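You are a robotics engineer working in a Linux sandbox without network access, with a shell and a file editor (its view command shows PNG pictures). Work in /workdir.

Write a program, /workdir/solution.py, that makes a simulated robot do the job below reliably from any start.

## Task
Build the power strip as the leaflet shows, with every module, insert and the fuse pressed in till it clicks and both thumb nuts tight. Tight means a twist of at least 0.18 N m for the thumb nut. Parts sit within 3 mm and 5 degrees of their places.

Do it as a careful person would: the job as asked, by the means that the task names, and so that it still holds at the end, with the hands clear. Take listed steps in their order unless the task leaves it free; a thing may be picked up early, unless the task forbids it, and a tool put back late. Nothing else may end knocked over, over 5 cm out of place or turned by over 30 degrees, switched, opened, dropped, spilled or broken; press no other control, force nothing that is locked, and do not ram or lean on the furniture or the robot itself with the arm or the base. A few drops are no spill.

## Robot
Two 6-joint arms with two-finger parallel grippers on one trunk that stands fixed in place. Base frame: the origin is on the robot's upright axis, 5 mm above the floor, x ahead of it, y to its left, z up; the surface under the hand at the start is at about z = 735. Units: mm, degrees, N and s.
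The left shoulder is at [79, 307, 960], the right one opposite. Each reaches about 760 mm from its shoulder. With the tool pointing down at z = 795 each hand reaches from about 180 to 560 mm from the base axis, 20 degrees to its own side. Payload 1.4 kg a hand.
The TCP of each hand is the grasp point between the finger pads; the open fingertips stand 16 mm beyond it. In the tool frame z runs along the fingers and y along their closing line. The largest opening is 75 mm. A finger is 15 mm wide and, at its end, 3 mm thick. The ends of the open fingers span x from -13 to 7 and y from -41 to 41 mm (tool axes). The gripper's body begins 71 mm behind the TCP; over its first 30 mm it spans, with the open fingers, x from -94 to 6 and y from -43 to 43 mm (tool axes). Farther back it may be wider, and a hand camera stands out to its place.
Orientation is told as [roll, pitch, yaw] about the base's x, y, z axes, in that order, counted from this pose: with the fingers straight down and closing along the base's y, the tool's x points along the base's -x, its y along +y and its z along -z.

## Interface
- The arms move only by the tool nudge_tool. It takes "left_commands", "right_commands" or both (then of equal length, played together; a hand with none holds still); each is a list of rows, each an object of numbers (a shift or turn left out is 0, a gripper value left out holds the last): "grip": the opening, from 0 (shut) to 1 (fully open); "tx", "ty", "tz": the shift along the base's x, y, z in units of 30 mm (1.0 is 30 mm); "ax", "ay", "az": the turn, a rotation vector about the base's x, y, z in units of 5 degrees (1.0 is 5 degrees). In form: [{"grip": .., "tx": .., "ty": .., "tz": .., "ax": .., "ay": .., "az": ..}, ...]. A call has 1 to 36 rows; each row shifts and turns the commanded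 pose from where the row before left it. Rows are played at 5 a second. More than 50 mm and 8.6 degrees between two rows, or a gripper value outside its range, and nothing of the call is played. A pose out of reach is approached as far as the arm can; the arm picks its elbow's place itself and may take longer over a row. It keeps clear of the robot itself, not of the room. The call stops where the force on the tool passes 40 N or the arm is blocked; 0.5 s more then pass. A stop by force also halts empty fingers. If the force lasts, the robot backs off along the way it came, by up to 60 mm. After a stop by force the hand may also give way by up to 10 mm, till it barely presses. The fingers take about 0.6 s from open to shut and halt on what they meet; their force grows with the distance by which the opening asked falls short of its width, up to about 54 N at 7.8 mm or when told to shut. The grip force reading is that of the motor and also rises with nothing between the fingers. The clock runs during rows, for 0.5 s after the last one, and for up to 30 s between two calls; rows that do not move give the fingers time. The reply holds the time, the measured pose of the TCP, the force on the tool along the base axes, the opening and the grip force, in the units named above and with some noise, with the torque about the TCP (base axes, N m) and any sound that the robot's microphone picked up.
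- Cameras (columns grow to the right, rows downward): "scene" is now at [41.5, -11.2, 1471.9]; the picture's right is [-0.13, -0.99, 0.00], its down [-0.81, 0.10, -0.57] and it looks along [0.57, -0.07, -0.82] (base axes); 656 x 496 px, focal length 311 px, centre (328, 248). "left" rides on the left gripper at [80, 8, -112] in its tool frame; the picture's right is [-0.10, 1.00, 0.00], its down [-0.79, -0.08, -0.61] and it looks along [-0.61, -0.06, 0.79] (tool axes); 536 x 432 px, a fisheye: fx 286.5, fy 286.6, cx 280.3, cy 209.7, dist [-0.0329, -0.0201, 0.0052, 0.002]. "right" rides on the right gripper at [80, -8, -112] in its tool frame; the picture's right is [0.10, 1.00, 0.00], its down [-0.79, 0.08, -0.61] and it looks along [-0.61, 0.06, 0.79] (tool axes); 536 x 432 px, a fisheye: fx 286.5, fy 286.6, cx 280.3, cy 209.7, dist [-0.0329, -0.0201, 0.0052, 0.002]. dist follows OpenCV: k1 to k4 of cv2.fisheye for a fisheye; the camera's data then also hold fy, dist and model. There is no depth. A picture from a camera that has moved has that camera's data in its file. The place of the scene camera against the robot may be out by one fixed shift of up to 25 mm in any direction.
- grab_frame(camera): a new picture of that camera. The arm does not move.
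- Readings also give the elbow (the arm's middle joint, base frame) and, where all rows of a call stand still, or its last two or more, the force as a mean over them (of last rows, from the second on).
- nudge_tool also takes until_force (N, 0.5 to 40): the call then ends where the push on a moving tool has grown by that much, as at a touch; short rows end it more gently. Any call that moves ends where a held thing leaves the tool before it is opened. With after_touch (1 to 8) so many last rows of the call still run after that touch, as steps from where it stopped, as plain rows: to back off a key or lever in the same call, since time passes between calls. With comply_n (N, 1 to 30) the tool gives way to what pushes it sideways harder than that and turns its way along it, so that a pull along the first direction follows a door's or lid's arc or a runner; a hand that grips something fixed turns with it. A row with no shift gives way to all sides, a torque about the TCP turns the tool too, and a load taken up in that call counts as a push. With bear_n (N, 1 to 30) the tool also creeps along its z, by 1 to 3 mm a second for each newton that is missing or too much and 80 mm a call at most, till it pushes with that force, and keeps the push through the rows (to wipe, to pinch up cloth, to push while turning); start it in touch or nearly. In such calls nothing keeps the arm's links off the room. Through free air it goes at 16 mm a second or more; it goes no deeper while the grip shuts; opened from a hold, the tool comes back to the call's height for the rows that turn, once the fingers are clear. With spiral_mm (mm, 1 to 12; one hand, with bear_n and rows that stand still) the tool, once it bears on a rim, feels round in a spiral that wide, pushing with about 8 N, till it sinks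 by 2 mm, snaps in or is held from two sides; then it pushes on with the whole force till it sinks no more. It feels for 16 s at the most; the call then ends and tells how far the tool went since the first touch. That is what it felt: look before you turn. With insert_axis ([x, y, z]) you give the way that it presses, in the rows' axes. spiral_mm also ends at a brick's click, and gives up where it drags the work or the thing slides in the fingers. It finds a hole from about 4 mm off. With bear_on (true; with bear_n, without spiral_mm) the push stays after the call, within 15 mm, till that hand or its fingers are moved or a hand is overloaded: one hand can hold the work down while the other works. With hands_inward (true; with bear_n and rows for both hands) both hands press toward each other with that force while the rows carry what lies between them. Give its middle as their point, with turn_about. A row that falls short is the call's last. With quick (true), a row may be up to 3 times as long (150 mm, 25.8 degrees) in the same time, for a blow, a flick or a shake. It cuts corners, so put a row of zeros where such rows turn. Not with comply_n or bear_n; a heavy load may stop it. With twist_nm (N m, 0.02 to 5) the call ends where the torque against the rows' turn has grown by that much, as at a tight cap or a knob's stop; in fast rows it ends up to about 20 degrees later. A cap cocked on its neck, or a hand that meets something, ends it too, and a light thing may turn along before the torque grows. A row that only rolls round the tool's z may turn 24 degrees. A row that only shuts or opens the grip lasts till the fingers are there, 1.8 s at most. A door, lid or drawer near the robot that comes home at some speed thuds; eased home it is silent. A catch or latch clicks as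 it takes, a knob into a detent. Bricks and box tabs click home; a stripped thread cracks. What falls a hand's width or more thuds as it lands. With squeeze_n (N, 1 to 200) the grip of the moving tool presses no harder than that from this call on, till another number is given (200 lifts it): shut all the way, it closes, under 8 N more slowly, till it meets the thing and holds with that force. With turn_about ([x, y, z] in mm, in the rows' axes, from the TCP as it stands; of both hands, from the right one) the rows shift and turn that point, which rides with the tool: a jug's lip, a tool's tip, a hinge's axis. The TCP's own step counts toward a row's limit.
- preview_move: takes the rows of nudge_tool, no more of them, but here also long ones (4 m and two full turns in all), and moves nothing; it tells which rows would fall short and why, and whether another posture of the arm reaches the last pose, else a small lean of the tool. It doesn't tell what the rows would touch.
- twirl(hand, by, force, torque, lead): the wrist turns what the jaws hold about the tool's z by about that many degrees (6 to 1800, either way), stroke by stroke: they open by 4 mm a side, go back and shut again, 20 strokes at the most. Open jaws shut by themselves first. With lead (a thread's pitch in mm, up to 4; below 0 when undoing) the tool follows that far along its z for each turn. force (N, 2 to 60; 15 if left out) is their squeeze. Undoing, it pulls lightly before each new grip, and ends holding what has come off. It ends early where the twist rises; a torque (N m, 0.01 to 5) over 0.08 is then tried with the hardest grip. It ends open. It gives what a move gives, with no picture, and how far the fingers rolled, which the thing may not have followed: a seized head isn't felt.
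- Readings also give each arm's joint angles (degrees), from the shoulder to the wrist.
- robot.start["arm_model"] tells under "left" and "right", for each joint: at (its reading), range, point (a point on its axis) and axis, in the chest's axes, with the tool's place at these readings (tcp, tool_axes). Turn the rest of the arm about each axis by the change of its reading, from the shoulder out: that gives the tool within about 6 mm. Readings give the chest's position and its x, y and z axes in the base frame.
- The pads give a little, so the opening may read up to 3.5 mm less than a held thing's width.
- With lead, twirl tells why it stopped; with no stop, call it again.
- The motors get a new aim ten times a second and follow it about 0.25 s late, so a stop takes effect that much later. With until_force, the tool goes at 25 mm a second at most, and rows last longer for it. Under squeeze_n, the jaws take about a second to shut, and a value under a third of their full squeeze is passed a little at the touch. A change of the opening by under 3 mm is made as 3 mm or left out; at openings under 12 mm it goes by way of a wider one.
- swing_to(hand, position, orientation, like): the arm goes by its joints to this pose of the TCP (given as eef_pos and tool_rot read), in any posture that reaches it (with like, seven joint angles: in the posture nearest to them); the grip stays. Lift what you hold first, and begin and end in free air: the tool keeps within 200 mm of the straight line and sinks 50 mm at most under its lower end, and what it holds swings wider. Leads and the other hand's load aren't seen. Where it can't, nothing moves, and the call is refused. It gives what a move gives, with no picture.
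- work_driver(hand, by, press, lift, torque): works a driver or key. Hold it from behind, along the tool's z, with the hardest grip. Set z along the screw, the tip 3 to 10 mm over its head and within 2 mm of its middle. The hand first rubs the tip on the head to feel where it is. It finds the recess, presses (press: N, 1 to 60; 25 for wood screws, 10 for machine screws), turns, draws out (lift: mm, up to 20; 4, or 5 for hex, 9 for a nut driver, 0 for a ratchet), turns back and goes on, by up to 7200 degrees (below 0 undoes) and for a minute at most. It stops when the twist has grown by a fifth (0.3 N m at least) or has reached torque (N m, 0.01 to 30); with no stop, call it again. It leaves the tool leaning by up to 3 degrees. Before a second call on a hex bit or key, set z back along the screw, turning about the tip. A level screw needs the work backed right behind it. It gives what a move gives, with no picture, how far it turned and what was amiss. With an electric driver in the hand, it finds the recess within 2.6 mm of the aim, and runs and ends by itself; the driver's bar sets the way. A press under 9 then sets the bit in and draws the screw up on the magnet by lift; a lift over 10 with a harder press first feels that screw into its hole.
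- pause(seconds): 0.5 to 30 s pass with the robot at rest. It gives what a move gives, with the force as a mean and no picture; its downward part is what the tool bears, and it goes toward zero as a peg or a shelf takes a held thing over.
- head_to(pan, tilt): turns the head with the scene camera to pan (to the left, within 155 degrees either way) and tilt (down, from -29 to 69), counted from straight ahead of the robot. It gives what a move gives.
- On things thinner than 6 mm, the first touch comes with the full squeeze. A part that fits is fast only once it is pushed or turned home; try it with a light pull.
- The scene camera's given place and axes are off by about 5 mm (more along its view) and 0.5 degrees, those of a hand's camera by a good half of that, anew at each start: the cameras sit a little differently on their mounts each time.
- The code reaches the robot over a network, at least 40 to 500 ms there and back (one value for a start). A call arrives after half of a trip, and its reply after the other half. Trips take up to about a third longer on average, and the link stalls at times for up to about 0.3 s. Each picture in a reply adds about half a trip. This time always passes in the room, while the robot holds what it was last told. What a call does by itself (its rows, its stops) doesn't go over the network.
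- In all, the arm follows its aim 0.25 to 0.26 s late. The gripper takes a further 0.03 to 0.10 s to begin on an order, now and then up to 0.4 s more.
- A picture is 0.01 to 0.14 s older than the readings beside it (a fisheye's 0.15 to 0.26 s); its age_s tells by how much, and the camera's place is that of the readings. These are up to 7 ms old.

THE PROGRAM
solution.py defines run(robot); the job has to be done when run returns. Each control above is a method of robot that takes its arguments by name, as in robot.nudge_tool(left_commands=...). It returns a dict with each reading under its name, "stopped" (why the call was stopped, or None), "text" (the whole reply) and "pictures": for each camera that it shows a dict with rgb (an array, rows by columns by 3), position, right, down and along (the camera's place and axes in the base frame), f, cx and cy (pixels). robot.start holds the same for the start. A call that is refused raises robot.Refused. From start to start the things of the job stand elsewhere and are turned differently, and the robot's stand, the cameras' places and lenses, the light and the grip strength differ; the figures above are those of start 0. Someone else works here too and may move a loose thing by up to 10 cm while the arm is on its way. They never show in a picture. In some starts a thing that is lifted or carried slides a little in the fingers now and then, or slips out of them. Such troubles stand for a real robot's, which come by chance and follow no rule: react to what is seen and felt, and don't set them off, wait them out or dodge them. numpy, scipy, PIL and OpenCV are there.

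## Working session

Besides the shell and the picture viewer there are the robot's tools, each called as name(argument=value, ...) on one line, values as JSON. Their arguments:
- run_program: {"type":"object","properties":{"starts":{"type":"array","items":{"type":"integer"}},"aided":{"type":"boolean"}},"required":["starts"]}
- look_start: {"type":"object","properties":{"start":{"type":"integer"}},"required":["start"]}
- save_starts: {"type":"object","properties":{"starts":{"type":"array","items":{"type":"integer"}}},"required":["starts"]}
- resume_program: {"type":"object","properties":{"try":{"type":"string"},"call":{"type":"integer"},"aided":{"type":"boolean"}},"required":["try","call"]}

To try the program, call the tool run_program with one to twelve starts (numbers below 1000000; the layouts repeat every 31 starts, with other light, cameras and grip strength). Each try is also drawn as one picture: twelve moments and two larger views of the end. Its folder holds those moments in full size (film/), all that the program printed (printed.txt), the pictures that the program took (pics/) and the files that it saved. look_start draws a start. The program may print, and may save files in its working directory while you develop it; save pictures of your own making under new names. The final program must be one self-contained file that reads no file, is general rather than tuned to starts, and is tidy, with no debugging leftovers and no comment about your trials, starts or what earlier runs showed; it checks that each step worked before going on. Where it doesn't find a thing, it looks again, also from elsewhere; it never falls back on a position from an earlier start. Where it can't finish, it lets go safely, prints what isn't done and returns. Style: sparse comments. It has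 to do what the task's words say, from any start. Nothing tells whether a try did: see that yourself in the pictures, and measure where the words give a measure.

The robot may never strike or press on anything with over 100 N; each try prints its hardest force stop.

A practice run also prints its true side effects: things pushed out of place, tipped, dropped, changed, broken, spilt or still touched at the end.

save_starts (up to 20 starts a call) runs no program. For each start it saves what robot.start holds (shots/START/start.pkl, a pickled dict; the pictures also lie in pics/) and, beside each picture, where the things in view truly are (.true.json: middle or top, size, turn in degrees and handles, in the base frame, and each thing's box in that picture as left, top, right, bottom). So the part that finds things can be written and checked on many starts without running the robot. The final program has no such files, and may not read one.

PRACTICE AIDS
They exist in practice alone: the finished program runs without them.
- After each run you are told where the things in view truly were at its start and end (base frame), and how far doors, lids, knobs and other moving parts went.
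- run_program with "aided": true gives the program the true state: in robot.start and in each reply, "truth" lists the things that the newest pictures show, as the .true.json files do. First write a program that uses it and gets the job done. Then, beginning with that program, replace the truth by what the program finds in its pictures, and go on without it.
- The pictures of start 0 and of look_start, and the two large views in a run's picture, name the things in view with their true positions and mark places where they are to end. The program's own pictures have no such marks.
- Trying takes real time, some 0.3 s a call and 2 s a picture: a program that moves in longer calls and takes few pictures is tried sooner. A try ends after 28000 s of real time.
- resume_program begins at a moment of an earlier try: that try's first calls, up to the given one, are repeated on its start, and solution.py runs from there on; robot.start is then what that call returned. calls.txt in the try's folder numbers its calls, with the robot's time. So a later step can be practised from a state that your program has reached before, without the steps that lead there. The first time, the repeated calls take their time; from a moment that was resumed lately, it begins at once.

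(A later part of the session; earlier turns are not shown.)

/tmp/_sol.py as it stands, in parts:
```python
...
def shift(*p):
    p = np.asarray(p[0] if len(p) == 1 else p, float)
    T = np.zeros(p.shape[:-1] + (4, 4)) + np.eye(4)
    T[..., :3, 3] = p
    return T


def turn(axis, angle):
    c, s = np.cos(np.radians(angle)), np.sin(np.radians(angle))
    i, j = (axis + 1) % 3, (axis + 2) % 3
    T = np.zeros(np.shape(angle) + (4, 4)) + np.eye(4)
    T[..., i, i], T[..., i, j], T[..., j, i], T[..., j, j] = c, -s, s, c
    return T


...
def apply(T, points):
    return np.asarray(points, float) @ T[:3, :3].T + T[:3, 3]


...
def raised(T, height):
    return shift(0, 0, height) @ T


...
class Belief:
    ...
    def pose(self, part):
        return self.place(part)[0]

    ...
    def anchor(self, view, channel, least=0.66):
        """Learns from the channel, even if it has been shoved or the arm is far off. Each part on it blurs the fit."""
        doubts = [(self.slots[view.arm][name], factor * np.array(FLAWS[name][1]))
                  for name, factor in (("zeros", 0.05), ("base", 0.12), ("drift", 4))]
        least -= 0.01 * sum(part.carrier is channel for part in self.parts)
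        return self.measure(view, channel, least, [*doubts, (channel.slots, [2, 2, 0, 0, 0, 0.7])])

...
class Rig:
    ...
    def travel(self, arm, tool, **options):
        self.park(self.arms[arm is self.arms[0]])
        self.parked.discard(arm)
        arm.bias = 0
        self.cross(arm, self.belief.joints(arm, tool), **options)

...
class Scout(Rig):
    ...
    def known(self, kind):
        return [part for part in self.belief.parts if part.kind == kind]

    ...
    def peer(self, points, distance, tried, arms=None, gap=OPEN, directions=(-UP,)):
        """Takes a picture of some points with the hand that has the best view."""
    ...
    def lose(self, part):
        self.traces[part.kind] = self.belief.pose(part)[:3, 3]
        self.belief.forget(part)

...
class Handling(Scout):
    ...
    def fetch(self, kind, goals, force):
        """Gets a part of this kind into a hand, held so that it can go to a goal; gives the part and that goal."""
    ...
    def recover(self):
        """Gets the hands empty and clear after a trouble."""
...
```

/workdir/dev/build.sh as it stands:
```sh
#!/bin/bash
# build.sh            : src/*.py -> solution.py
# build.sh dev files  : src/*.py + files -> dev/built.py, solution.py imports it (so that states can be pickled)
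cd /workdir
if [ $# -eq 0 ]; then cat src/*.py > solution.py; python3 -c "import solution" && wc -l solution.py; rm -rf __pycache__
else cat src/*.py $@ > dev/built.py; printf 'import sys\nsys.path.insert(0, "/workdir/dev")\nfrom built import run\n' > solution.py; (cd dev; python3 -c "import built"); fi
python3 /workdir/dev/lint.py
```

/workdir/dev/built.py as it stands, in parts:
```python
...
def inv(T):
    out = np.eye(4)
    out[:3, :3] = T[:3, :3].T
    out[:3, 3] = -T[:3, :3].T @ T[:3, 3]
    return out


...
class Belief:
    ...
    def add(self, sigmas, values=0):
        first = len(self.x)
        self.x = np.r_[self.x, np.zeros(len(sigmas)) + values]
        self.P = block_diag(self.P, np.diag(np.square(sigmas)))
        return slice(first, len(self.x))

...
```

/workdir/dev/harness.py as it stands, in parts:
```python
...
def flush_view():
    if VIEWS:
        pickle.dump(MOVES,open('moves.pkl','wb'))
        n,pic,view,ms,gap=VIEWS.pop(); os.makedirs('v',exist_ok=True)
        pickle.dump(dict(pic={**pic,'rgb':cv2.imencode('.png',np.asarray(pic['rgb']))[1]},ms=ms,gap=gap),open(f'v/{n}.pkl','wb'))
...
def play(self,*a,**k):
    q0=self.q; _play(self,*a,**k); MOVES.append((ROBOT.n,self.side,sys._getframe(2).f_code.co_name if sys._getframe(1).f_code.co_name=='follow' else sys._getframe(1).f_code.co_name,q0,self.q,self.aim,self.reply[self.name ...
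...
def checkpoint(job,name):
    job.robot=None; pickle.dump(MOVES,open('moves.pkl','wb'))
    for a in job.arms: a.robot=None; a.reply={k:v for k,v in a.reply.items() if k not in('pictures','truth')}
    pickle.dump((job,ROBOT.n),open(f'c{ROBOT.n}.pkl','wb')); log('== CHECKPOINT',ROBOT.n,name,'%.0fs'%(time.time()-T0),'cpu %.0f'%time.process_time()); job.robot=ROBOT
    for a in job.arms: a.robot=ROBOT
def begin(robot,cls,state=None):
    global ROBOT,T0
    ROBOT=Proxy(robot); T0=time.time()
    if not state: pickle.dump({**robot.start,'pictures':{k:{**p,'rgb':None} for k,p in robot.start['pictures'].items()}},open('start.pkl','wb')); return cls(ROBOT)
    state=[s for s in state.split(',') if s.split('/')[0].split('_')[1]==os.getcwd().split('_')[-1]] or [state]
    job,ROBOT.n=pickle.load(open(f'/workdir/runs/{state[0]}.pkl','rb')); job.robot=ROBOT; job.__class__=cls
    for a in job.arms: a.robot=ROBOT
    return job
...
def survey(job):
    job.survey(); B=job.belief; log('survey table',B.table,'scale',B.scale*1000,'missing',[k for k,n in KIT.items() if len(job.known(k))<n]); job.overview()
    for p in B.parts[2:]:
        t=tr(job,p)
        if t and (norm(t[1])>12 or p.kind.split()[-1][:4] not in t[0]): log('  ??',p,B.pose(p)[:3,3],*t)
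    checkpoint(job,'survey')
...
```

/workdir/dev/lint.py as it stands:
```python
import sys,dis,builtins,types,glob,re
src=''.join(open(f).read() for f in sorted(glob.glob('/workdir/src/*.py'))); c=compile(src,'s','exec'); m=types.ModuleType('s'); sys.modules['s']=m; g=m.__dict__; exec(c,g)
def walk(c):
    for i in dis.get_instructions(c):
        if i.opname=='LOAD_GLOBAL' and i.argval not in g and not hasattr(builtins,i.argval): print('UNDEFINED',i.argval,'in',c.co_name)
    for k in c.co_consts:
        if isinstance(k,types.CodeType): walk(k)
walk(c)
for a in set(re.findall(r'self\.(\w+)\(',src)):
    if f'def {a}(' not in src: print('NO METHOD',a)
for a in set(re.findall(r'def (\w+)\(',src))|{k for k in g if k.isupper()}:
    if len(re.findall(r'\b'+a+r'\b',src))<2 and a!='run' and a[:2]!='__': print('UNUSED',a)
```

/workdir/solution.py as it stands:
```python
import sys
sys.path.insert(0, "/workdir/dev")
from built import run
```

resume_program(try="040_start72", call=1102, aided=true)

```text
start 72: the program ran to its end; ended at 2334 s after 93 calls; force stops 0; side effects: none; picture: runs/043_start72/film.png
truly, at the start (base frame, mm): module channel middle [513.0, 12.0, 762.0], turned -107.0 degrees; end block middle [640.0, 95.0, 750.0], turned -158.0 degrees; end block middle [293.0, -99.0, 750.0], turned 14.0 degrees; strip cover middle [395.0, -7.0, 746.0], turned -109.0 degrees; fuse module middle [314.0, -444.0, 753.0], turned 75.0 degrees; mains module middle [625.0, 224.0, 753.0], turned -133.0 degrees; mains module middle [391.0, -267.0, 753.0], turned 147.0 degrees; mains module middle [317.0, -277.0, 753.0], turned -23.0 degrees; charger module middle [500.0, 417.0, 753.0], turned -153.0 degrees; data module middle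 [443.0, 214.0, 753.0], turned 152.0 degrees; data insert middle [514.0, 241.0, 743.0], turned 112.0 degrees; data insert middle [748.0, 215.0, 743.0], turned 172.0 degrees; fuse carrier middle [538.0, -450.0, 744.0], turned -26.0 degrees; thumb nut middle [318.0, 18.0, 743.0], turned -120.0 degrees; thumb nut middle [273.0, -165.0, 743.0], turned -38.0 degrees; fuse block middle [307.0, -346.0, 745.0], turned -102.0 degrees
truly, at the end (base frame, mm): module channel middle [512.0, 13.0, 762.0], turned -107.0 degrees; end block middle [468.0, -131.0, 756.0], turned -108.0 degrees; end block middle [557.0, 156.0, 756.0], turned 73.0 degrees; strip cover middle [395.0, -7.0, 746.0], turned -109.0 degrees; fuse module middle [545.0, 119.0, 758.0], turned -107.0 degrees; mains module middle [532.0, 77.0, 759.0], turned 73.0 degrees; mains module middle [519.0, 34.0, 758.0], turned -107.0 degrees; mains module middle [506.0, -9.0, 759.0], turned 73.0 degrees; charger module middle [493.0, -51.0, 759.0], turned 72.0 degrees; data module middle [479.0, -94.0, 758.0], turned -107.0 degrees; data insert middle [482.0, -84.0, 774.0], turned 73.0 degrees; data insert middle [476.0, -104.0, 774.0], turned 73.0 degrees; fuse carrier middle [545.0, 119.0, 771.0], turned -171.0 degrees; thumb nut middle [318.0, 18.0, 743.0], turned -120.0 degrees; thumb nut middle [273.0, -165.0, 743.0], turned -38.0 degrees; visiting cards middle [270.0, -542.0, 747.0], turned -6.0 degrees
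```

```bash
cd /workdir && python3 dev/lg.py 043_72 | cut -c1-400
```

```text
 @1106 cha .58 7 1106 fingertips (0) 4.2 left -56 1106 fingertips (0) 2.9 left -48 @1108 yel .75 58 [.3 3.1 -.6] s2[.5 .3 1.8] 1116 seek yellow insert
1120 take yellow insert left at [668 212 740] w 15.4 lean 36 -> 36 [329 -30.5 740] stage 27.5 s3[1 -.8 -.4] gap 14.6 [.6 -1 .1] s1[-2.5 1.5 -1.9] @1137 yel 1.00 61 [-.5 -.9 -2.8]
1137 take yellow insert right at [329 -28.2 740] w 15.4 lean 54 -> -36 [400 -350 733] stage 17.2 @1141 cha .72 306 s3[-1.9 1 .7] gap 14.6 [1 .3 .4] s1[.8 -.6 -.1]
1156 take yellow insert right at [400 -350 733] w 15.4 lean 6 -> 6.1 [481 -105 763] final 7 s1[.6 .2 .4] gap 14.6 [.2 -.5 -.3] s2[-.3 .2 1] @1168 yel .67 33 1169L[.5 -.2 14.1] F5[1.3 .3 14.1] 1173L[-.2 -.1 6.9] 1177 gauge (0) 2.2 1177 admit (1) 0 [-4.1 1.3 4.3] 0 1177 fingertips (0) .7 right 8 1183L[-1.3 -1.2 3.2] F7[-2.1 -2.7 3.3] F10[-2.5 -3.3 3.2] *snap* F13[-.9 -1.4 2.4] 1187 admit (0) 0 [-5.1
== 1188 yellow insert 161s
== 1188 end 161s 1188 recover END 1195 167s undone []
```

```bash
cd /workdir && cat > dev/drop.py <<'EOF'
def drop(job,kind,spot,rng):
    B=job.belief; part=[p for p in job.known(kind) if not p.carrier][0]
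    goals=[(shift(*spot[:2],B.table+75)@turn(2,y),0) for y in rng.uniform(0,30)+np.arange(0,360,30)]
    part,target=job.fetch(kind,goals,0); arm=part.carrier
    job.travel(arm,raised(target,rng.uniform(0,30))@inv(part.local),rest=1); arm.play(gap=75,rest=4)
    job.fallen.add(kind); job.lose(part); return part
def collect(robot):
    job=begin(robot,Assembly); survey(job); B=job.belief; rng=np.random.default_rng(int(os.getcwd().split('start')[-1])); out=[]
    kinds=list(rng.permutation(["fuse module","white module","red module","charger","data module","end block"]))[:3]+[rng.choice(['fuse','blue insert','nut'])]
    hosts=[(job.channel,-120),(job.channel,110),(job.known('cover')[0],rng.uniform(-150,150)),(job.channel,0)]
    for kind,(host,x) in zip(kinds,hosts):
        try:
            drop(job,str(kind),apply(B.pose(host),[x,rng.uniform(-45,45),0]),rng); job.recover(); checkpoint(job,'drop '+kind); c=ROBOT.n; t=job.traces[kind]; tried=[]; ns=[]
            for k in range(3):
                v=job.peer([np.r_[t[:2],B.table+25]],230,tried); B.anchor(v,job.channel); ns.append(ROBOT.n)
                out.append((kind,c,ROBOT.n,t,pickle.dumps((B.x,B.P,[p.local for p in B.parts])),list(TRUTH))); pickle.dump(out,open('drops.pkl','wb'))
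        except Trouble: job.recover()
    flush_view()
def run(robot): collect(robot)
EOF
dev/build.sh dev/harness.py dev/drop.py
```

```text
(no output)
```

run_program(starts=[33,36,37,43,44,46], aided=true)

```text
start 33: the program ran to its end; ended at 477 s after 173 calls; force stops 0; side effects: none; picture: runs/044_start33/film.png
truly, at the start (base frame, mm): module channel middle [435.0, -65.0, 763.0], turned -92.0 degrees; end block middle [237.0, -70.0, 750.0], turned -121.0 degrees; end block middle [520.0, -215.0, 750.0], turned 8.0 degrees; strip cover middle [334.0, -71.0, 745.0], turned -92.0 degrees; fuse module middle [379.0, -460.0, 753.0], turned 89.0 degrees; mains module middle [416.0, 206.0, 753.0], turned 113.0 degrees; mains module middle [381.0, -365.0, 753.0], turned -127.0 degrees; mains module middle [574.0, -387.0, 753.0], turned -44.0 degrees; charger module middle [498.0, 366.0, 753.0], turned 141.0 degrees; data module middle [389.0, 335.0, 753.0], turned -58.0 degrees; data insert middle [520.0, 107.0, 741.0], turned -79.0 degrees; data insert middle [601.0, 238.0, 741.0], turned 22.0 degrees; fuse carrier middle [239.0, -279.0, 742.0], turned 123.0 degrees; thumb nut middle [513.0, -74.0, 741.0], turned 145.0 degrees; thumb nut middle [250.0, -221.0, 741.0], turned -104.0 degrees; fuse block middle [287.0, -398.0, 744.0], turned -93.0 degrees
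truly, at the end (base frame, mm): module channel middle [435.0, -65.0, 763.0], turned -92.0 degrees; end block middle [237.0, -70.0, 750.0], turned -121.0 degrees; end block middle [520.0, -215.0, 750.0], turned 8.0 degrees; strip cover middle [332.0, -71.0, 745.0], turned -92.0 degrees; fuse module middle [380.0, -92.0, 763.0], turned 178.0 degrees; mains module middle [416.0, 206.0, 753.0], turned 113.0 degrees; mains module middle [381.0, -365.0, 753.0], turned -127.0 degrees; mains module middle [432.0, -184.0, 771.0], turned 5.0 degrees; charger module middle [498.0, 366.0, 753.0], turned 141.0 degrees; data module middle [450.0, 68.0, 772.0], turned -112.0 degrees; data insert middle [429.0, -39.0, 749.0], turned -78.0 degrees; data insert middle [601.0, 238.0, 741.0], turned 22.0 degrees; fuse carrier middle [239.0, -279.0, 742.0], turned 123.0 degrees; thumb nut middle [513.0, -74.0, 741.0], turned 145.0 degrees; thumb nut middle [250.0, -221.0, 741.0], turned -104.0 degrees; power strip leaflet middle [659.0, -77.0, 866.0], turned -93.0 degrees

start 36: the program ran to its end; ended at 458 s after 166 calls; force stops 0; side effects: none; picture: runs/044_start36/film.png
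truly, at the start (base frame, mm): module channel middle [470.0, 6.0, 770.0], turned -106.0 degrees; end block middle [628.0, 205.0, 759.0], turned 176.0 degrees; end block middle [474.0, -218.0, 759.0], turned 55.0 degrees; strip cover middle [363.0, 28.0, 754.0], turned -108.0 degrees; fuse module middle [472.0, -301.0, 761.0], turned -18.0 degrees; mains module middle [543.0, 327.0, 761.0], turned -31.0 degrees; mains module middle [543.0, -159.0, 761.0], turned -125.0 degrees; mains module middle [380.0, -302.0, 761.0], turned -141.0 degrees; charger module middle [463.0, 306.0, 761.0], turned 86.0 degrees; data module middle [502.0, 431.0, 761.0], turned 151.0 degrees; data insert middle [390.0, 252.0, 751.0], turned 0.0 degrees; data insert middle [453.0, 232.0, 751.0], turned 56.0 degrees; fuse carrier middle [262.0, -211.0, 752.0], turned -141.0 degrees; thumb nut middle [323.0, -174.0, 752.0], turned 172.0 degrees; thumb nut middle [278.0, -44.0, 752.0], turned 167.0 degrees; fuse block middle [291.0, -310.0, 754.0], turned -103.0 degrees
truly, at the end (base frame, mm): module channel middle [470.0, 6.0, 770.0], turned -106.0 degrees; end block middle [628.0, 205.0, 759.0], turned 176.0 degrees; end block middle [474.0, -218.0, 759.0], turned 55.0 degrees; strip cover middle [363.0, 28.0, 754.0], turned -108.0 degrees; fuse module middle [499.0, 119.0, 780.0], turned 46.0 degrees; mains module middle [543.0, 327.0, 761.0], turned -31.0 degrees; mains module middle [543.0, -159.0, 761.0], turned -125.0 degrees; mains module middle [429.0, -98.0, 777.0], turned -141.0 degrees; charger module middle [463.0, 306.0, 761.0], turned 86.0 degrees; data module middle [383.0, 83.0, 770.0], turned 163.0 degrees; data insert middle [390.0, 252.0, 751.0], turned 0.0 degrees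; data insert middle [453.0, 232.0, 751.0], turned 56.0 degrees; fuse carrier middle [262.0, -211.0, 752.0], turned -141.0 degrees; thumb nut middle [323.0, -174.0, 752.0], turned 172.0 degrees; thumb nut middle [446.0, 12.0, 770.0], turned -125.0 degrees; visiting cards middle [252.0, -506.0, 754.0], turned -7.0 degrees

start 37: the program ran to its end; ended at 441 s after 166 calls; force stops 0; side effects: none; picture: runs/044_start37/film.png
truly, at the start (base frame, mm): module channel middle [455.0, 3.0, 760.0], turned -95.0 degrees; end block middle [461.0, 231.0, 749.0], turned -178.0 degrees; end block middle [471.0, -257.0, 749.0], turned 101.0 degrees; strip cover middle [313.0, -63.0, 744.0], turned -90.0 degrees; fuse module middle [238.0, -37.0, 751.0], turned 172.0 degrees; mains module middle [372.0, 334.0, 751.0], turned -58.0 degrees; mains module middle [458.0, -348.0, 751.0], turned -47.0 degrees; mains module middle [379.0, -459.0, 751.0], turned -20.0 degrees; charger module middle [293.0, 295.0, 751.0], turned -176.0 degrees; data module middle [701.0, 297.0, 751.0], turned -152.0 degrees; data insert middle [446.0, 350.0, 741.0], turned 161.0 degrees; data insert middle [393.0, 219.0, 741.0], turned 11.0 degrees; fuse carrier middle [633.0, -366.0, 742.0], turned -109.0 degrees; thumb nut middle [256.0, -128.0, 741.0], turned -97.0 degrees; thumb nut middle [335.0, 223.0, 741.0], turned 22.0 degrees; fuse block middle [337.0, -346.0, 744.0], turned -89.0 degrees
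truly, at the end (base frame, mm): module channel middle [455.0, 3.0, 760.0], turned -95.0 degrees; end block middle [461.0, 231.0, 749.0], turned -178.0 degrees; end block middle [376.0, -119.0, 749.0], turned 142.0 degrees; strip cover middle [313.0, -63.0, 744.0], turned -90.0 degrees; fuse module middle [238.0, -37.0, 751.0], turned 172.0 degrees; mains module middle [372.0, 334.0, 751.0], turned -58.0 degrees; mains module middle [458.0, -348.0, 751.0], turned -47.0 degrees; mains module middle [312.0, -112.0, 760.0], turned 0.0 degrees; charger module middle [388.0, 187.0, 757.0], turned 85.0 degrees; data module middle [701.0, 297.0, 751.0], turned -152.0 degrees; data insert middle [446.0, 350.0, 741.0], turned 161.0 degrees; data insert middle [393.0, 219.0, 741.0], turned 11.0 degrees; fuse carrier middle [633.0, -366.0, 742.0], turned -109.0 degrees; thumb nut middle [256.0, -128.0, 741.0], turned -97.0 degrees; thumb nut middle [446.0, 14.0, 752.0], turned 177.0 degrees; power strip leaflet middle [701.0, 24.0, 867.0], turned -90.0 degrees

start 43: the program ran to its end; ended at 488 s after 186 calls; force stops 0; side effects: strip data on the floor; picture: runs/044_start43/film.png
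truly, at the start (base frame, mm): module channel middle [468.0, -87.0, 774.0], turned -103.0 degrees; end block middle [517.0, 251.0, 761.0], turned -6.0 degrees; end block middle [315.0, -418.0, 761.0], turned 147.0 degrees; strip cover middle [245.0, -166.0, 756.0], turned -108.0 degrees; fuse module middle [585.0, -419.0, 764.0], turned 122.0 degrees; mains module middle [682.0, 138.0, 764.0], turned 133.0 degrees; mains module middle [329.0, -331.0, 764.0], turned -49.0 degrees; mains module middle [492.0, -427.0, 764.0], turned -161.0 degrees; charger module middle [500.0, 142.0, 764.0], turned -61.0 degrees; data module middle [430.0, 210.0, 764.0], turned 113.0 degrees; data insert middle [330.0, 161.0, 753.0], turned -129.0 degrees; data insert middle [579.0, 124.0, 753.0], turned 79.0 degrees; fuse carrier middle [217.0, -497.0, 754.0], turned 118.0 degrees; thumb nut middle [301.0, 107.0, 753.0], turned 86.0 degrees; thumb nut middle [376.0, 4.0, 753.0], turned -180.0 degrees; fuse block middle [248.0, -405.0, 756.0], turned -103.0 degrees
truly, at the end (base frame, mm): module channel middle [468.0, -87.0, 774.0], turned -103.0 degrees; end block middle [451.0, 312.0, 761.0], turned -3.0 degrees; end block middle [315.0, -418.0, 761.0], turned 147.0 degrees; strip cover middle [245.0, -166.0, 756.0], turned -108.0 degrees; fuse module middle [585.0, -419.0, 764.0], turned 122.0 degrees; mains module middle [682.0, 138.0, 764.0], turned 133.0 degrees; mains module middle [329.0, -331.0, 764.0], turned -49.0 degrees; mains module middle [429.0, -194.0, 783.0], turned -171.0 degrees; charger module middle [500.0, 142.0, 764.0], turned -61.0 degrees; data module middle [124.0, 254.0, 29.0], turned 143.0 degrees; data insert middle [330.0, 161.0, 753.0], turned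 -129.0 degrees; data insert middle [579.0, 124.0, 753.0], turned 79.0 degrees; fuse carrier middle [217.0, -497.0, 754.0], turned 118.0 degrees; thumb nut middle [301.0, 107.0, 753.0], turned 86.0 degrees; thumb nut middle [487.0, -95.0, 773.0], turned 2.0 degrees; power strip leaflet middle [663.0, -137.0, 878.0], turned -101.0 degrees

start 44: the program crashed; ended at 448 s after 135 calls; force stops 0; side effects: none; picture: runs/044_start44/film.png
truly, at the start (base frame, mm): module channel middle [483.0, 43.0, 773.0], turned -89.0 degrees; end block middle [477.0, 405.0, 760.0], turned -130.0 degrees; end block middle [324.0, -56.0, 760.0], turned 27.0 degrees; strip cover middle [396.0, 39.0, 756.0], turned 88.0 degrees; fuse module middle [271.0, -303.0, 763.0], turned -84.0 degrees; mains module middle [281.0, 250.0, 763.0], turned 50.0 degrees; mains module middle [569.0, -434.0, 763.0], turned 79.0 degrees; mains module middle [319.0, -195.0, 763.0], turned -120.0 degrees; charger module middle [568.0, 148.0, 763.0], turned 111.0 degrees; data module middle [526.0, 305.0, 763.0], turned -131.0 degrees; data insert middle [453.0, 294.0, 753.0], turned -61.0 degrees; data insert middle [272.0, 89.0, 753.0], turned -98.0 degrees; fuse carrier middle [497.0, -201.0, 754.0], turned 134.0 degrees; thumb nut middle [330.0, -259.0, 753.0], turned 113.0 degrees; thumb nut middle [322.0, 44.0, 753.0], turned 34.0 degrees; fuse block middle [351.0, -320.0, 767.0], turned 91.0 degrees
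truly, at the end (base frame, mm): module channel middle [483.0, 43.0, 773.0], turned -89.0 degrees; end block middle [477.0, 405.0, 760.0], turned -130.0 degrees; end block middle [324.0, -56.0, 760.0], turned 27.0 degrees; strip cover middle [396.0, 39.0, 756.0], turned 88.0 degrees; fuse module middle [271.0, -303.0, 763.0], turned -84.0 degrees; mains module middle [281.0, 250.0, 763.0], turned 50.0 degrees; mains module middle [569.0, -434.0, 763.0], turned 79.0 degrees; mains module middle [319.0, -195.0, 763.0], turned -120.0 degrees; charger module middle [568.0, 148.0, 763.0], turned 111.0 degrees; data module middle [526.0, 305.0, 763.0], turned -131.0 degrees; data insert middle [453.0, 294.0, 753.0], turned -61.0 degrees; data insert middle [272.0, 89.0, 753.0], turned -98.0 degrees; fuse carrier middle [497.0, -201.0, 754.0], turned 134.0 degrees; thumb nut middle [330.0, -259.0, 753.0], turned 113.0 degrees; thumb nut middle [322.0, 44.0, 753.0], turned 34.0 degrees; visiting cards middle [361.0, -520.0, 755.0], turned 7.0 degrees
Traceback (most recent call last):
  File "/workdir/dev/built.py", line 2214, in run
    def run(robot): collect(robot)
                    ~~~~~~~^^^^^^^
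  File "/workdir/dev/built.py", line 2208, in collect
    drop(job,str(kind),apply(B.pose(host),[x,rng.uniform(-45,45),0]),rng); job.recover(); checkpoint(job,'drop '+kind); c=ROBOT.n; t=job.traces[kind]; tried=[]; ns=[]
    ~~~~^^^^^^^^^^^^^^^^^^^^^^^^^^^^^^^^^^^^^^^^^^^^^^^^^^^^^^^^^^^^^^^^^
  File "/workdir/dev/built.py", line 2197, in drop
    B=job.belief; part=[p for p in job.known(kind) if not p.carrier][0]
                       ~~~~~~~~~~~~~~~~~~~~~~~~~~~~~~~~~~~~~~~~~~~~~^^^
IndexError: list index out of range

start 46: the program ran to its end; ended at 503 s after 181 calls; force stops 0; side effects: none; picture: runs/044_start46/film.png
truly, at the start (base frame, mm): module channel middle [481.0, 46.0, 767.0], turned -96.0 degrees; end block middle [416.0, 438.0, 755.0], turned -75.0 degrees; end block middle [425.0, -189.0, 755.0], turned 27.0 degrees; strip cover middle [364.0, -10.0, 750.0], turned -97.0 degrees; fuse module middle [273.0, -70.0, 758.0], turned 121.0 degrees; mains module middle [578.0, 59.0, 758.0], turned -117.0 degrees; mains module middle [403.0, -366.0, 758.0], turned 146.0 degrees; mains module middle [513.0, -214.0, 758.0], turned 154.0 degrees; charger module middle [613.0, 338.0, 758.0], turned -180.0 degrees; data module middle [326.0, 457.0, 758.0], turned 1.0 degrees; data insert middle [478.0, 394.0, 747.0], turned 154.0 degrees; data insert middle [414.0, 256.0, 747.0], turned 158.0 degrees; fuse carrier middle [563.0, -69.0, 748.0], turned -74.0 degrees; thumb nut middle [449.0, 301.0, 747.0], turned -123.0 degrees; thumb nut middle [247.0, -216.0, 747.0], turned 30.0 degrees; fuse block middle [319.0, -326.0, 750.0], turned -96.0 degrees
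truly, at the end (base frame, mm): module channel middle [481.0, 46.0, 767.0], turned -96.0 degrees; end block middle [416.0, 438.0, 755.0], turned -75.0 degrees; end block middle [425.0, -189.0, 755.0], turned 27.0 degrees; strip cover middle [364.0, -10.0, 750.0], turned -97.0 degrees; fuse module middle [474.0, -73.0, 774.0], turned 21.0 degrees; mains module middle [578.0, 59.0, 758.0], turned -117.0 degrees; mains module middle [403.0, -366.0, 758.0], turned 146.0 degrees; mains module middle [301.0, -140.0, 767.0], turned 174.0 degrees; charger module middle [613.0, 338.0, 758.0], turned -180.0 degrees; data module middle [502.0, 163.0, 775.0], turned -105.0 degrees; data insert middle [478.0, 394.0, 747.0], turned 154.0 degrees; data insert middle [414.0, 256.0, 747.0], turned 158.0 degrees; fuse carrier middle [491.0, 81.0, 754.0], turned 96.0 degrees; thumb nut middle [449.0, 301.0, 747.0], turned -123.0 degrees; thumb nut middle [247.0, -216.0, 747.0], turned 30.0 degrees; power strip leaflet middle [717.0, -6.0, 872.0], turned -96.0 degrees
```

```bash
cd /workdir; ls; ls src dev; wc src/*; ls runs | tail -20; cat runs/044_start44/printed.txt | head -50; ls runs/044_start44
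```

```text
dev
pics
runs
shots
solution.py
src
start0
dev:
__pycache__
bi.py
build.sh
built.py
cc.py
drop.py
e5.py
e6.py
ed.py
ekf3.py
gm.py
go.sh
harness.py
idm.py
idn.py
ld.py
ld2.py
lg.py
lib.py
lint.py
mont.py
mv.py
nls.py
nls2.py
obs2.pkl
obs2b.pkl
obs5.pkl
ov.py
pfit.py
pk.py
pl1.py
pl2.py
pv.py
px.py
sh.py
shp.py
sv.py
sv1.py
truth.py

src:
a_geom.py
b_shapes.py
c_parts.py
d_vision.py
e_arm.py
f_belief.py
g_find.py
h_plan.py
i_rig.py
j_scout.py
k_job.py
    86    338   2337 src/a_geom.py
   144    960   7135 src/b_shapes.py
   110    837   5650 src/c_parts.py
   235   1580  12263 src/d_vision.py
   147    956   7105 src/e_arm.py
   230   1502  11746 src/f_belief.py
   159   1289   9661 src/g_find.py
   203   1737  12283 src/h_plan.py
   143    978   7840 src/i_rig.py
   170   1042   9311 src/j_scout.py
   446   2676  22841 src/k_job.py
  2073  13895 108172 total
040_start70
040_start72
040_start73
040_start74
040_start75
040_start76
040_start77
040_start78
040_start79
040_start81
040_start82
041_start72
042_start72
043_start72
044_start33
044_start36
044_start37
044_start43
044_start44
044_start46
Traceback (most recent call last):
  File "/workdir/dev/built.py", line 2214, in run
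    def run(robot): collect(robot)
                    ~~~~~~~^^^^^^^
  File "/workdir/dev/built.py", line 2208, in collect
    drop(job,str(kind),apply(B.pose(host),[x,rng.uniform(-45,45),0]),rng); job.recover(); checkpoint(job,'drop '+kind); c=ROBOT.n; t=job.traces[kind]; tried=[]; ns=[]
    ~~~~^^^^^^^^^^^^^^^^^^^^^^^^^^^^^^^^^^^^^^^^^^^^^^^^^^^^^^^^^^^^^^^^^
  File "/workdir/dev/built.py", line 2197, in drop
    B=job.belief; part=[p for p in job.known(kind) if not p.carrier][0]
                       ~~~~~~~~~~~~~~~~~~~~~~~~~~~~~~~~~~~~~~~~~~~~~^^^
IndexError: list index out of range
c135.pkl
calls.txt
film
film.png
ident.txt
log.txt
moves.pkl
pics
printed.txt
solution.py
start.pkl
v
```

```bash
cd /workdir; cat runs/044_start44/log.txt | cut -c1-220 | head -80; cat runs/044_start44/ident.txt | cut -c1-200 | head -80
```

```text
     see 6 channel 0.89 211 [-4.2 -0.6 -3.2] 
     see 6 leaflet 0.78 190 [9.1 5.8 -31.4] 
     see 9 fingers 0.90 88 [1.9 2.8 -2.7] 
     see 9 channel 0.77 540 [13.3 33.5 9.0] 
     see 9 channel 0.91 648 [0.3 0.0 0.3] 
     see 11 fingers 0.88 90 [0.0 0.0 -0.2] 
     see 11 channel 0.82 1040 [3.7 -4.3 1.9] 
     see 13 fingers 0.98 93 [0.0 0.0 -0.1] 
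     see 13 channel 0.87 1251 [1.4 0.8 -0.7] 
     see 15 fingers 0.97 97 [0.0 0.0 -0.1] 
     see 15 channel 0.96 456 [0.8 3.8 4.4] 
     see 17 fingers 0.93 84 [-0.0 0.0 -0.0] 
     see 17 channel 0.96 853 [1.6 0.2 -0.2] 
     see 20 fingers 0.76 55 [-0.0 -0.0 0.0] 
     see 20 channel 0.94 998 [-0.2 0.5 -0.5] 
     see 22 fingers 0.98 83 [0.0 -0.0 -0.0] 
     see 22 channel 0.93 1147 [-2.0 -1.8 -1.7] 
     see 27 fingers 0.94 96 [-0.9 0.7 -3.6] 
     see 27 channel 0.93 822 [-1.0 14.7 8.4] 
     see 29 fingers 1.00 102 [-0.0 0.1 -0.3] 
     see 29 channel 0.85 1085 [-3.1 -8.2 1.3] 
     see 31 fingers 0.99 95 [-0.0 0.1 -0.1] 
     see 31 channel 0.83 1103 [-0.1 -0.2 -0.0] 
     see 33 fingers 0.96 96 [-0.0 0.0 -0.0] 
     see 33 channel 0.98 475 [-2.5 0.3 0.4] 
     see 36 fingers 0.96 75 [0.0 -0.0 -0.0] 
     see 36 channel 0.92 818 [-1.0 -0.3 -0.5] 
     see 38 fingers 0.90 92 [-0.0 0.0 0.0] 
     see 38 channel 0.89 1078 [0.0 0.1 -0.1] 
     see 40 fingers 0.87 53 [-0.0 -0.0 -0.0] 
     see 40 channel 0.91 803 [1.5 -0.3 -0.4] 
     see 44 channel 0.85 185 [-0.3 -0.3 0.1] 
44 seek cover
     see 47 channel 0.82 911 [-0.0 0.2 0.1] 
     see 47 cover 0.74 100 [-0.0 -0.1 0.1] 
     see 47 white module 0.93 81 [-0.1 0.0 0.2] 
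     see 47 white module 0.94 69 [0.1 0.0 0.1] 
     see 47 end block 0.97 43 [-0.1 0.0 0.0] 
     see 47 yellow insert 0.97 29 [-0.0 -0.1 0.0] 
     see 47 nut 1.00 25 [0.0 0.0 0.0] 
47 seek fuse module
     see 52 channel 0.84 215 [0.5 -0.6 -0.3] 
     see 52 fuse module 0.99 88 [-0.0 -0.1 0.3] 
     see 52 nut 0.94 35 [0.0 0.0 -0.0] 
52 seek red module
     see 54 red module 0.95 127 [0.0 0.1 -0.3] 
54 seek charger
     see 58 channel 0.90 674 [-0.7 0.5 0.1] 
     see 58 data module 0.96 87 [-0.0 -0.0 0.0] 
     see 58 blue insert 1.00 35 [0.0 -0.0 0.0] 
     see 62 channel 0.90 155 [0.1 -0.1 0.1] 
     see 62 fuse 0.93 39 [-0.0 0.0 -0.0] 
     see 66 channel 0.75 45 [-1.8 0.2 0.4] 
     see 66 end block 0.93 74 [-0.0 0.0 0.0] 
     see 68 channel 0.91 246 [0.7 1.1 0.2] 
     see 99 channel 0.94 169 [0.1 -0.5 0.3] 
     see 101 channel 0.83 31 [0.2 -0.2 0.1] 
     see 106 channel 0.68 57 [0.2 0.2 -0.2] 
     see 108 channel 0.96 643 [-0.6 -0.2 0.2] 
     see 110 channel 0.86 219 [0.9 -0.1 -0.5] 
     see 114 channel 0.85 186 [-1.7 -0.1 0.7] 
     see 116 channel 0.98 1002 [0.9 -0.0 -0.1] 
     see 118 channel 0.92 461 [-1.4 1.2 -0.1] 
     see 120 channel 0.89 169 [0.5 -0.9 1.0] 
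     see 122 channel 0.83 172 [-0.9 0.2 0.0] 
     see 125 channel 0.85 50 [3.3 3.4 -0.4] 
TROUBLE 131 the charger isn't to be found
survey table 744.0 scale 991.9 missing [charger]
  ?? cover [406.8 33.6 744.0] strip cover [-10.8 5.4 1.8] 0
== CHECKPOINT 135 survey 317s cpu 76
6 channel 0.50 0.81 0.69 n224 rest0 [511.6 37.9 765.2] ('module channel', 30)
47 cover 0.50 0.73 0.44 n135 rest0 [407.3 33.3 755.5] ('strip cover', 13)
47 fuse module 0.18 0.21 0.00 n77 rest0 [207.9 -50.9 763.0] ('end block', 116)
47 fuse module 0.15 0.30 0.00 n80 rest0 [206.2 32.9 763.0] ('data insert', 87)
47 white module 0.23 0.93 0.69 n87 rest0 [291.1 245.3 763.0] ('mains module', 11)
47 white module 0.18 0.95 0.45 n73 rest0 [327.3 -201.0 762.8] ('mains module', 10)
47 charger 0.25 0.19 0.00 n82 rest0 [207.8 -50.6 762.9] ('end block', 116)
47 charger 0.18 0.30 0.00 n85 rest0 [206.2 32.9 762.9] ('data insert', 87)
47 data module 0.13 0.29 0.00 n31 rest0 [273.7 88.9 762.9] ('data insert', 10)
47 end block 0.07 0.85 0.69 n44 rest0 [333.4 -61.1 759.8] ('end block', 11)
47 end block 0.06 0.97 0.00 n31 rest0 [333.4 -61.2 759.8] ('end block', 11)
47 yellow insert 0.24 0.97 0.68 n30 rest90 [281.7 84.5 752.1] ('data insert', 11)
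47 nut 0.33 1.00 0.95 n25 rest0 [331.3 39.5 752.3] ('thumb nut', 10)
47 nut 0.16 0.16 0.00 n22 rest0 [221.2 -79.5 752.3] ('end block', 106)
52 fuse module 0.11 0.17 0.00 n92 rest0 [326.6 -247.9 762.5] ('thumb nut', 15)
52 fuse module 0.00 0.99 0.46 n89 rest0 [277.7 -307.9 762.5] ('fuse module', 8)
52 red module 0.12 0.61 0.82 n34 rest0 [497.2 -515.3 762.3] ('mains module', 108)
52 charger 0.13 0.09 0.00 n72 rest0 [355.8 -240.2 762.4] ('thumb nut', 33)
52 data module 0.18 0.22 0.00 n59 rest0 [360.0 -345.8 762.4] ('fuse block', 28)
52 nut 0.30 0.95 0.91 n37 rest0 [337.5 -263.5 751.9] ('thumb nut', 9)
54 red module 0.17 0.48 0.00 n175 rest0 [511.6 -529.0 762.3] ('paper clips', 18)
54 red module 0.11 0.95 0.60 n134 rest0 [575.9 -442.1 762.4] ('mains module', 11)
54 charger 0.13 0.32 0.00 n116 rest0 [383.7 -513.2 762.3] ('paper clips', 113)
54 charger 0.10 0.49 0.00 n131 rest0 [511.6 -528.9 762.3] ('paper clips', 18)
54 data module 0.16 0.39 0.00 n20 rest0 [416.0 -653.2 762.4] ('paper clips', 154)
54 data module 0.09 0.54 0.00 n109 rest0 [513.4 -519.1 762.4] ('paper clips', 19)
54 data module 0.07 0.43 0.00 n82 rest0 [370.2 -518.4 762.4] ('paper clips', 126)
58 charger 0.16 0.66 -0.13 n112 rest0 [579.0 146.4 762.4] ('charger module', 11)
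58 charger 0.14 0.45 0.00 n93 rest0 [539.6 302.9 762.4] ('data module', 14)
58 charger 0.00 0.66 -0.13 n112 rest0 [579.0 146.4 762.4] ('charger module', 11)
58 data module 0.24 0.96 0.76 n91 rest0 [537.3 304.8 762.4] ('data module', 11)
58 end block 0.21 0.93 0.89 n48 rest0 [488.3 406.5 759.3] ('end block', 11)
58 blue insert 0.15 1.00 0.87 n35 rest90 [464.2 293.9 751.7] ('data insert', 11)
62 charger 0.13 0.39 0.00 n118 rest0 [356.3 -328.8 762.3] ('fuse block', 11)
62 charger 0.00 0.18 0.00 n104 rest0 [499.3 -220.6 762.3] ('fuse carrier', 21)
62 fuse 0.17 0.93 0.90 n42 rest81 [505.8 -205.7 752.3] ('fuse carrier', 10)
66 charger 0.16 0.42 0.00 n115 rest0 [493.9 411.3 762.3] ('end block', 18)
66 charger 0.14 0.17 0.00 n37 rest0 [735.2 239.5 762.3] ('charger module', 191)
66 charger 0.11 0.55 0.57 n45 rest0 [417.4 196.7 762.3] ('data insert', 104)
66 charger 0.00 0.40 0.00 n115 rest0 [491.7 413.2 762.3] ('end block', 17)
66 end block 0.22 0.93 0.92 n80 rest0 [488.1 406.4 759.2] ('end block', 11)
68 charger 0.17 0.06 0.00 n24 rest0 [802.4 245.3 762.2] ('charger module', 254)
68 charger 0.09 0.43 0.00 n78 rest0 [297.6 249.9 762.2] ('mains module', 17)
68 charger 0.09 0.15 0.00 n50 rest0 [200.7 350.3 762.2] ('mains module', 128)
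68 charger 0.00 0.32 0.00 n89 rest0 [542.6 304.7 762.2] ('data module', 17)
74 charger 0.10 0.31 0.00 n95 rest0 [656.8 233.8 762.2] ('charger module', 123)
74 charger 0.10 0.25 0.00 n121 rest0 [675.3 233.8 762.2] ('charger module', 137)
74 charger 0.09 0.15 0.00 n100 rest0 [788.0 234.3 762.2] ('charger module', 236)
74 charger 0.00 0.05 0.00 n105 rest0 [771.3 308.3 762.1] ('data module', 245)
78 charger 0.10 0.10 0.00 n77 rest0 [825.6 -96.5 762.2] ('power strip leaflet', 220)
78 charger 0.07 0.13 0.00 n136 rest0 [755.8 -161.8 762.2] ('power strip leaflet', 245)
78 charger 0.07 0.17 0.00 n40 rest0 [655.8 -127.1 762.2] ('fuse carrier', 175)
78 charger 0.00 0.07 0.00 n133 rest0 [788.7 -207.3 762.2] ('fuse carrier', 292)
84 charger 0.12 0.27 0.00 n87 rest0 [660.3 -141.7 762.2] ('fuse carrier', 174)
84 charger 0.10 0.15 0.00 n61 rest0 [827.2 -87.4 762.2] ('power strip leaflet', 215)
84 charger 0.06 0.08 0.00 n122 rest0 [766.3 -168.7 762.2] ('power strip leaflet', 253)
84 charger 0.00 0.04 0.00 n96 rest0 [810.9 -185.6 762.2] ('power strip leaflet', 281)
88 charger 0.11 0.04 0.00 n56 rest0 [751.9 169.7 762.2] ('charger module', 185)
88 charger 0.11 0.07 0.00 n126 rest0 [760.0 267.6 762.2] ('charger module', 226)
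88 charger 0.08 0.07 0.00 n75 rest0 [677.7 232.8 762.2] ('charger module', 139)
88 charger 0.00 0.08 0.00 n124 rest0 [766.5 300.2 762.2] ('data module', 241)
92 charger 0.15 0.54 0.11 n53 rest0 [360.6 -320.6 762.2] ('thumb nut', 69)
92 charger 0.10 0.32 0.00 n100 rest0 [344.6 -540.2 762.2] ('visiting cards', 27)
92 charger 0.07 0.33 0.00 n50 rest0 [404.4 -657.9 762.2] ('visiting cards', 145)
92 charger 0.00 0.19 0.00 n102 rest0 [210.2 -539.2 762.2] ('visiting cards', 152)
94 charger 0.12 0.55 -0.18 n67 rest0 [355.6 -315.2 762.1] ('thumb nut', 62)
94 charger 0.11 0.54 0.06 n136 rest0 [493.8 -533.7 762.2] ('mains module', 125)
94 charger 0.11 0.19 0.00 n52 rest0 [212.8 -473.7 762.2] ('visiting cards', 155)
94 charger 0.00 0.26 0.00 n118 rest0 [476.3 -532.1 762.2] ('visiting cards', 116)
97 charger 0.12 0.33 0.00 n49 rest0 [398.4 -519.6 762.1] ('paper clips', 98)
97 charger 0.12 0.54 -0.01 n73 rest0 [347.6 -317.5 762.1] ('thumb nut', 62)
97 charger 0.10 0.27 0.00 n81 rest0 [577.6 -446.6 762.2] ('mains module', 15)
97 charger 0.00 0.00 0.00 n118 rest0 [629.9 -524.7 762.2] ('mains module', 109)
99 charger 0.16 0.11 0.00 n71 rest0 [305.1 -304.1 762.1] ('fuse module', 34)
99 charger 0.12 0.31 0.00 n104 rest0 [343.5 -514.5 762.1] ('fuse block', 195)
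99 charger 0.00 0.30 0.00 n64 rest0 [272.0 -309.3 762.1] ('fuse module', 6)
101 charger 0.12 0.18 0.00 n113 rest0 [357.4 -329.3 762.1] ('fuse block', 12)
101 charger 0.09 0.27 0.00 n58 rest0 [212.5 -458.8 762.1] ('fuse module', 166)
101 charger 0.00 0.01 0.00 n101 rest0 [479.4 -298.0 762.1] ('fuse carrier', 99)
104 charger 0.10 0.90 0.58 n13 rest0 [357.5 -323.3 762.1] ('thumb nut', 70)
```

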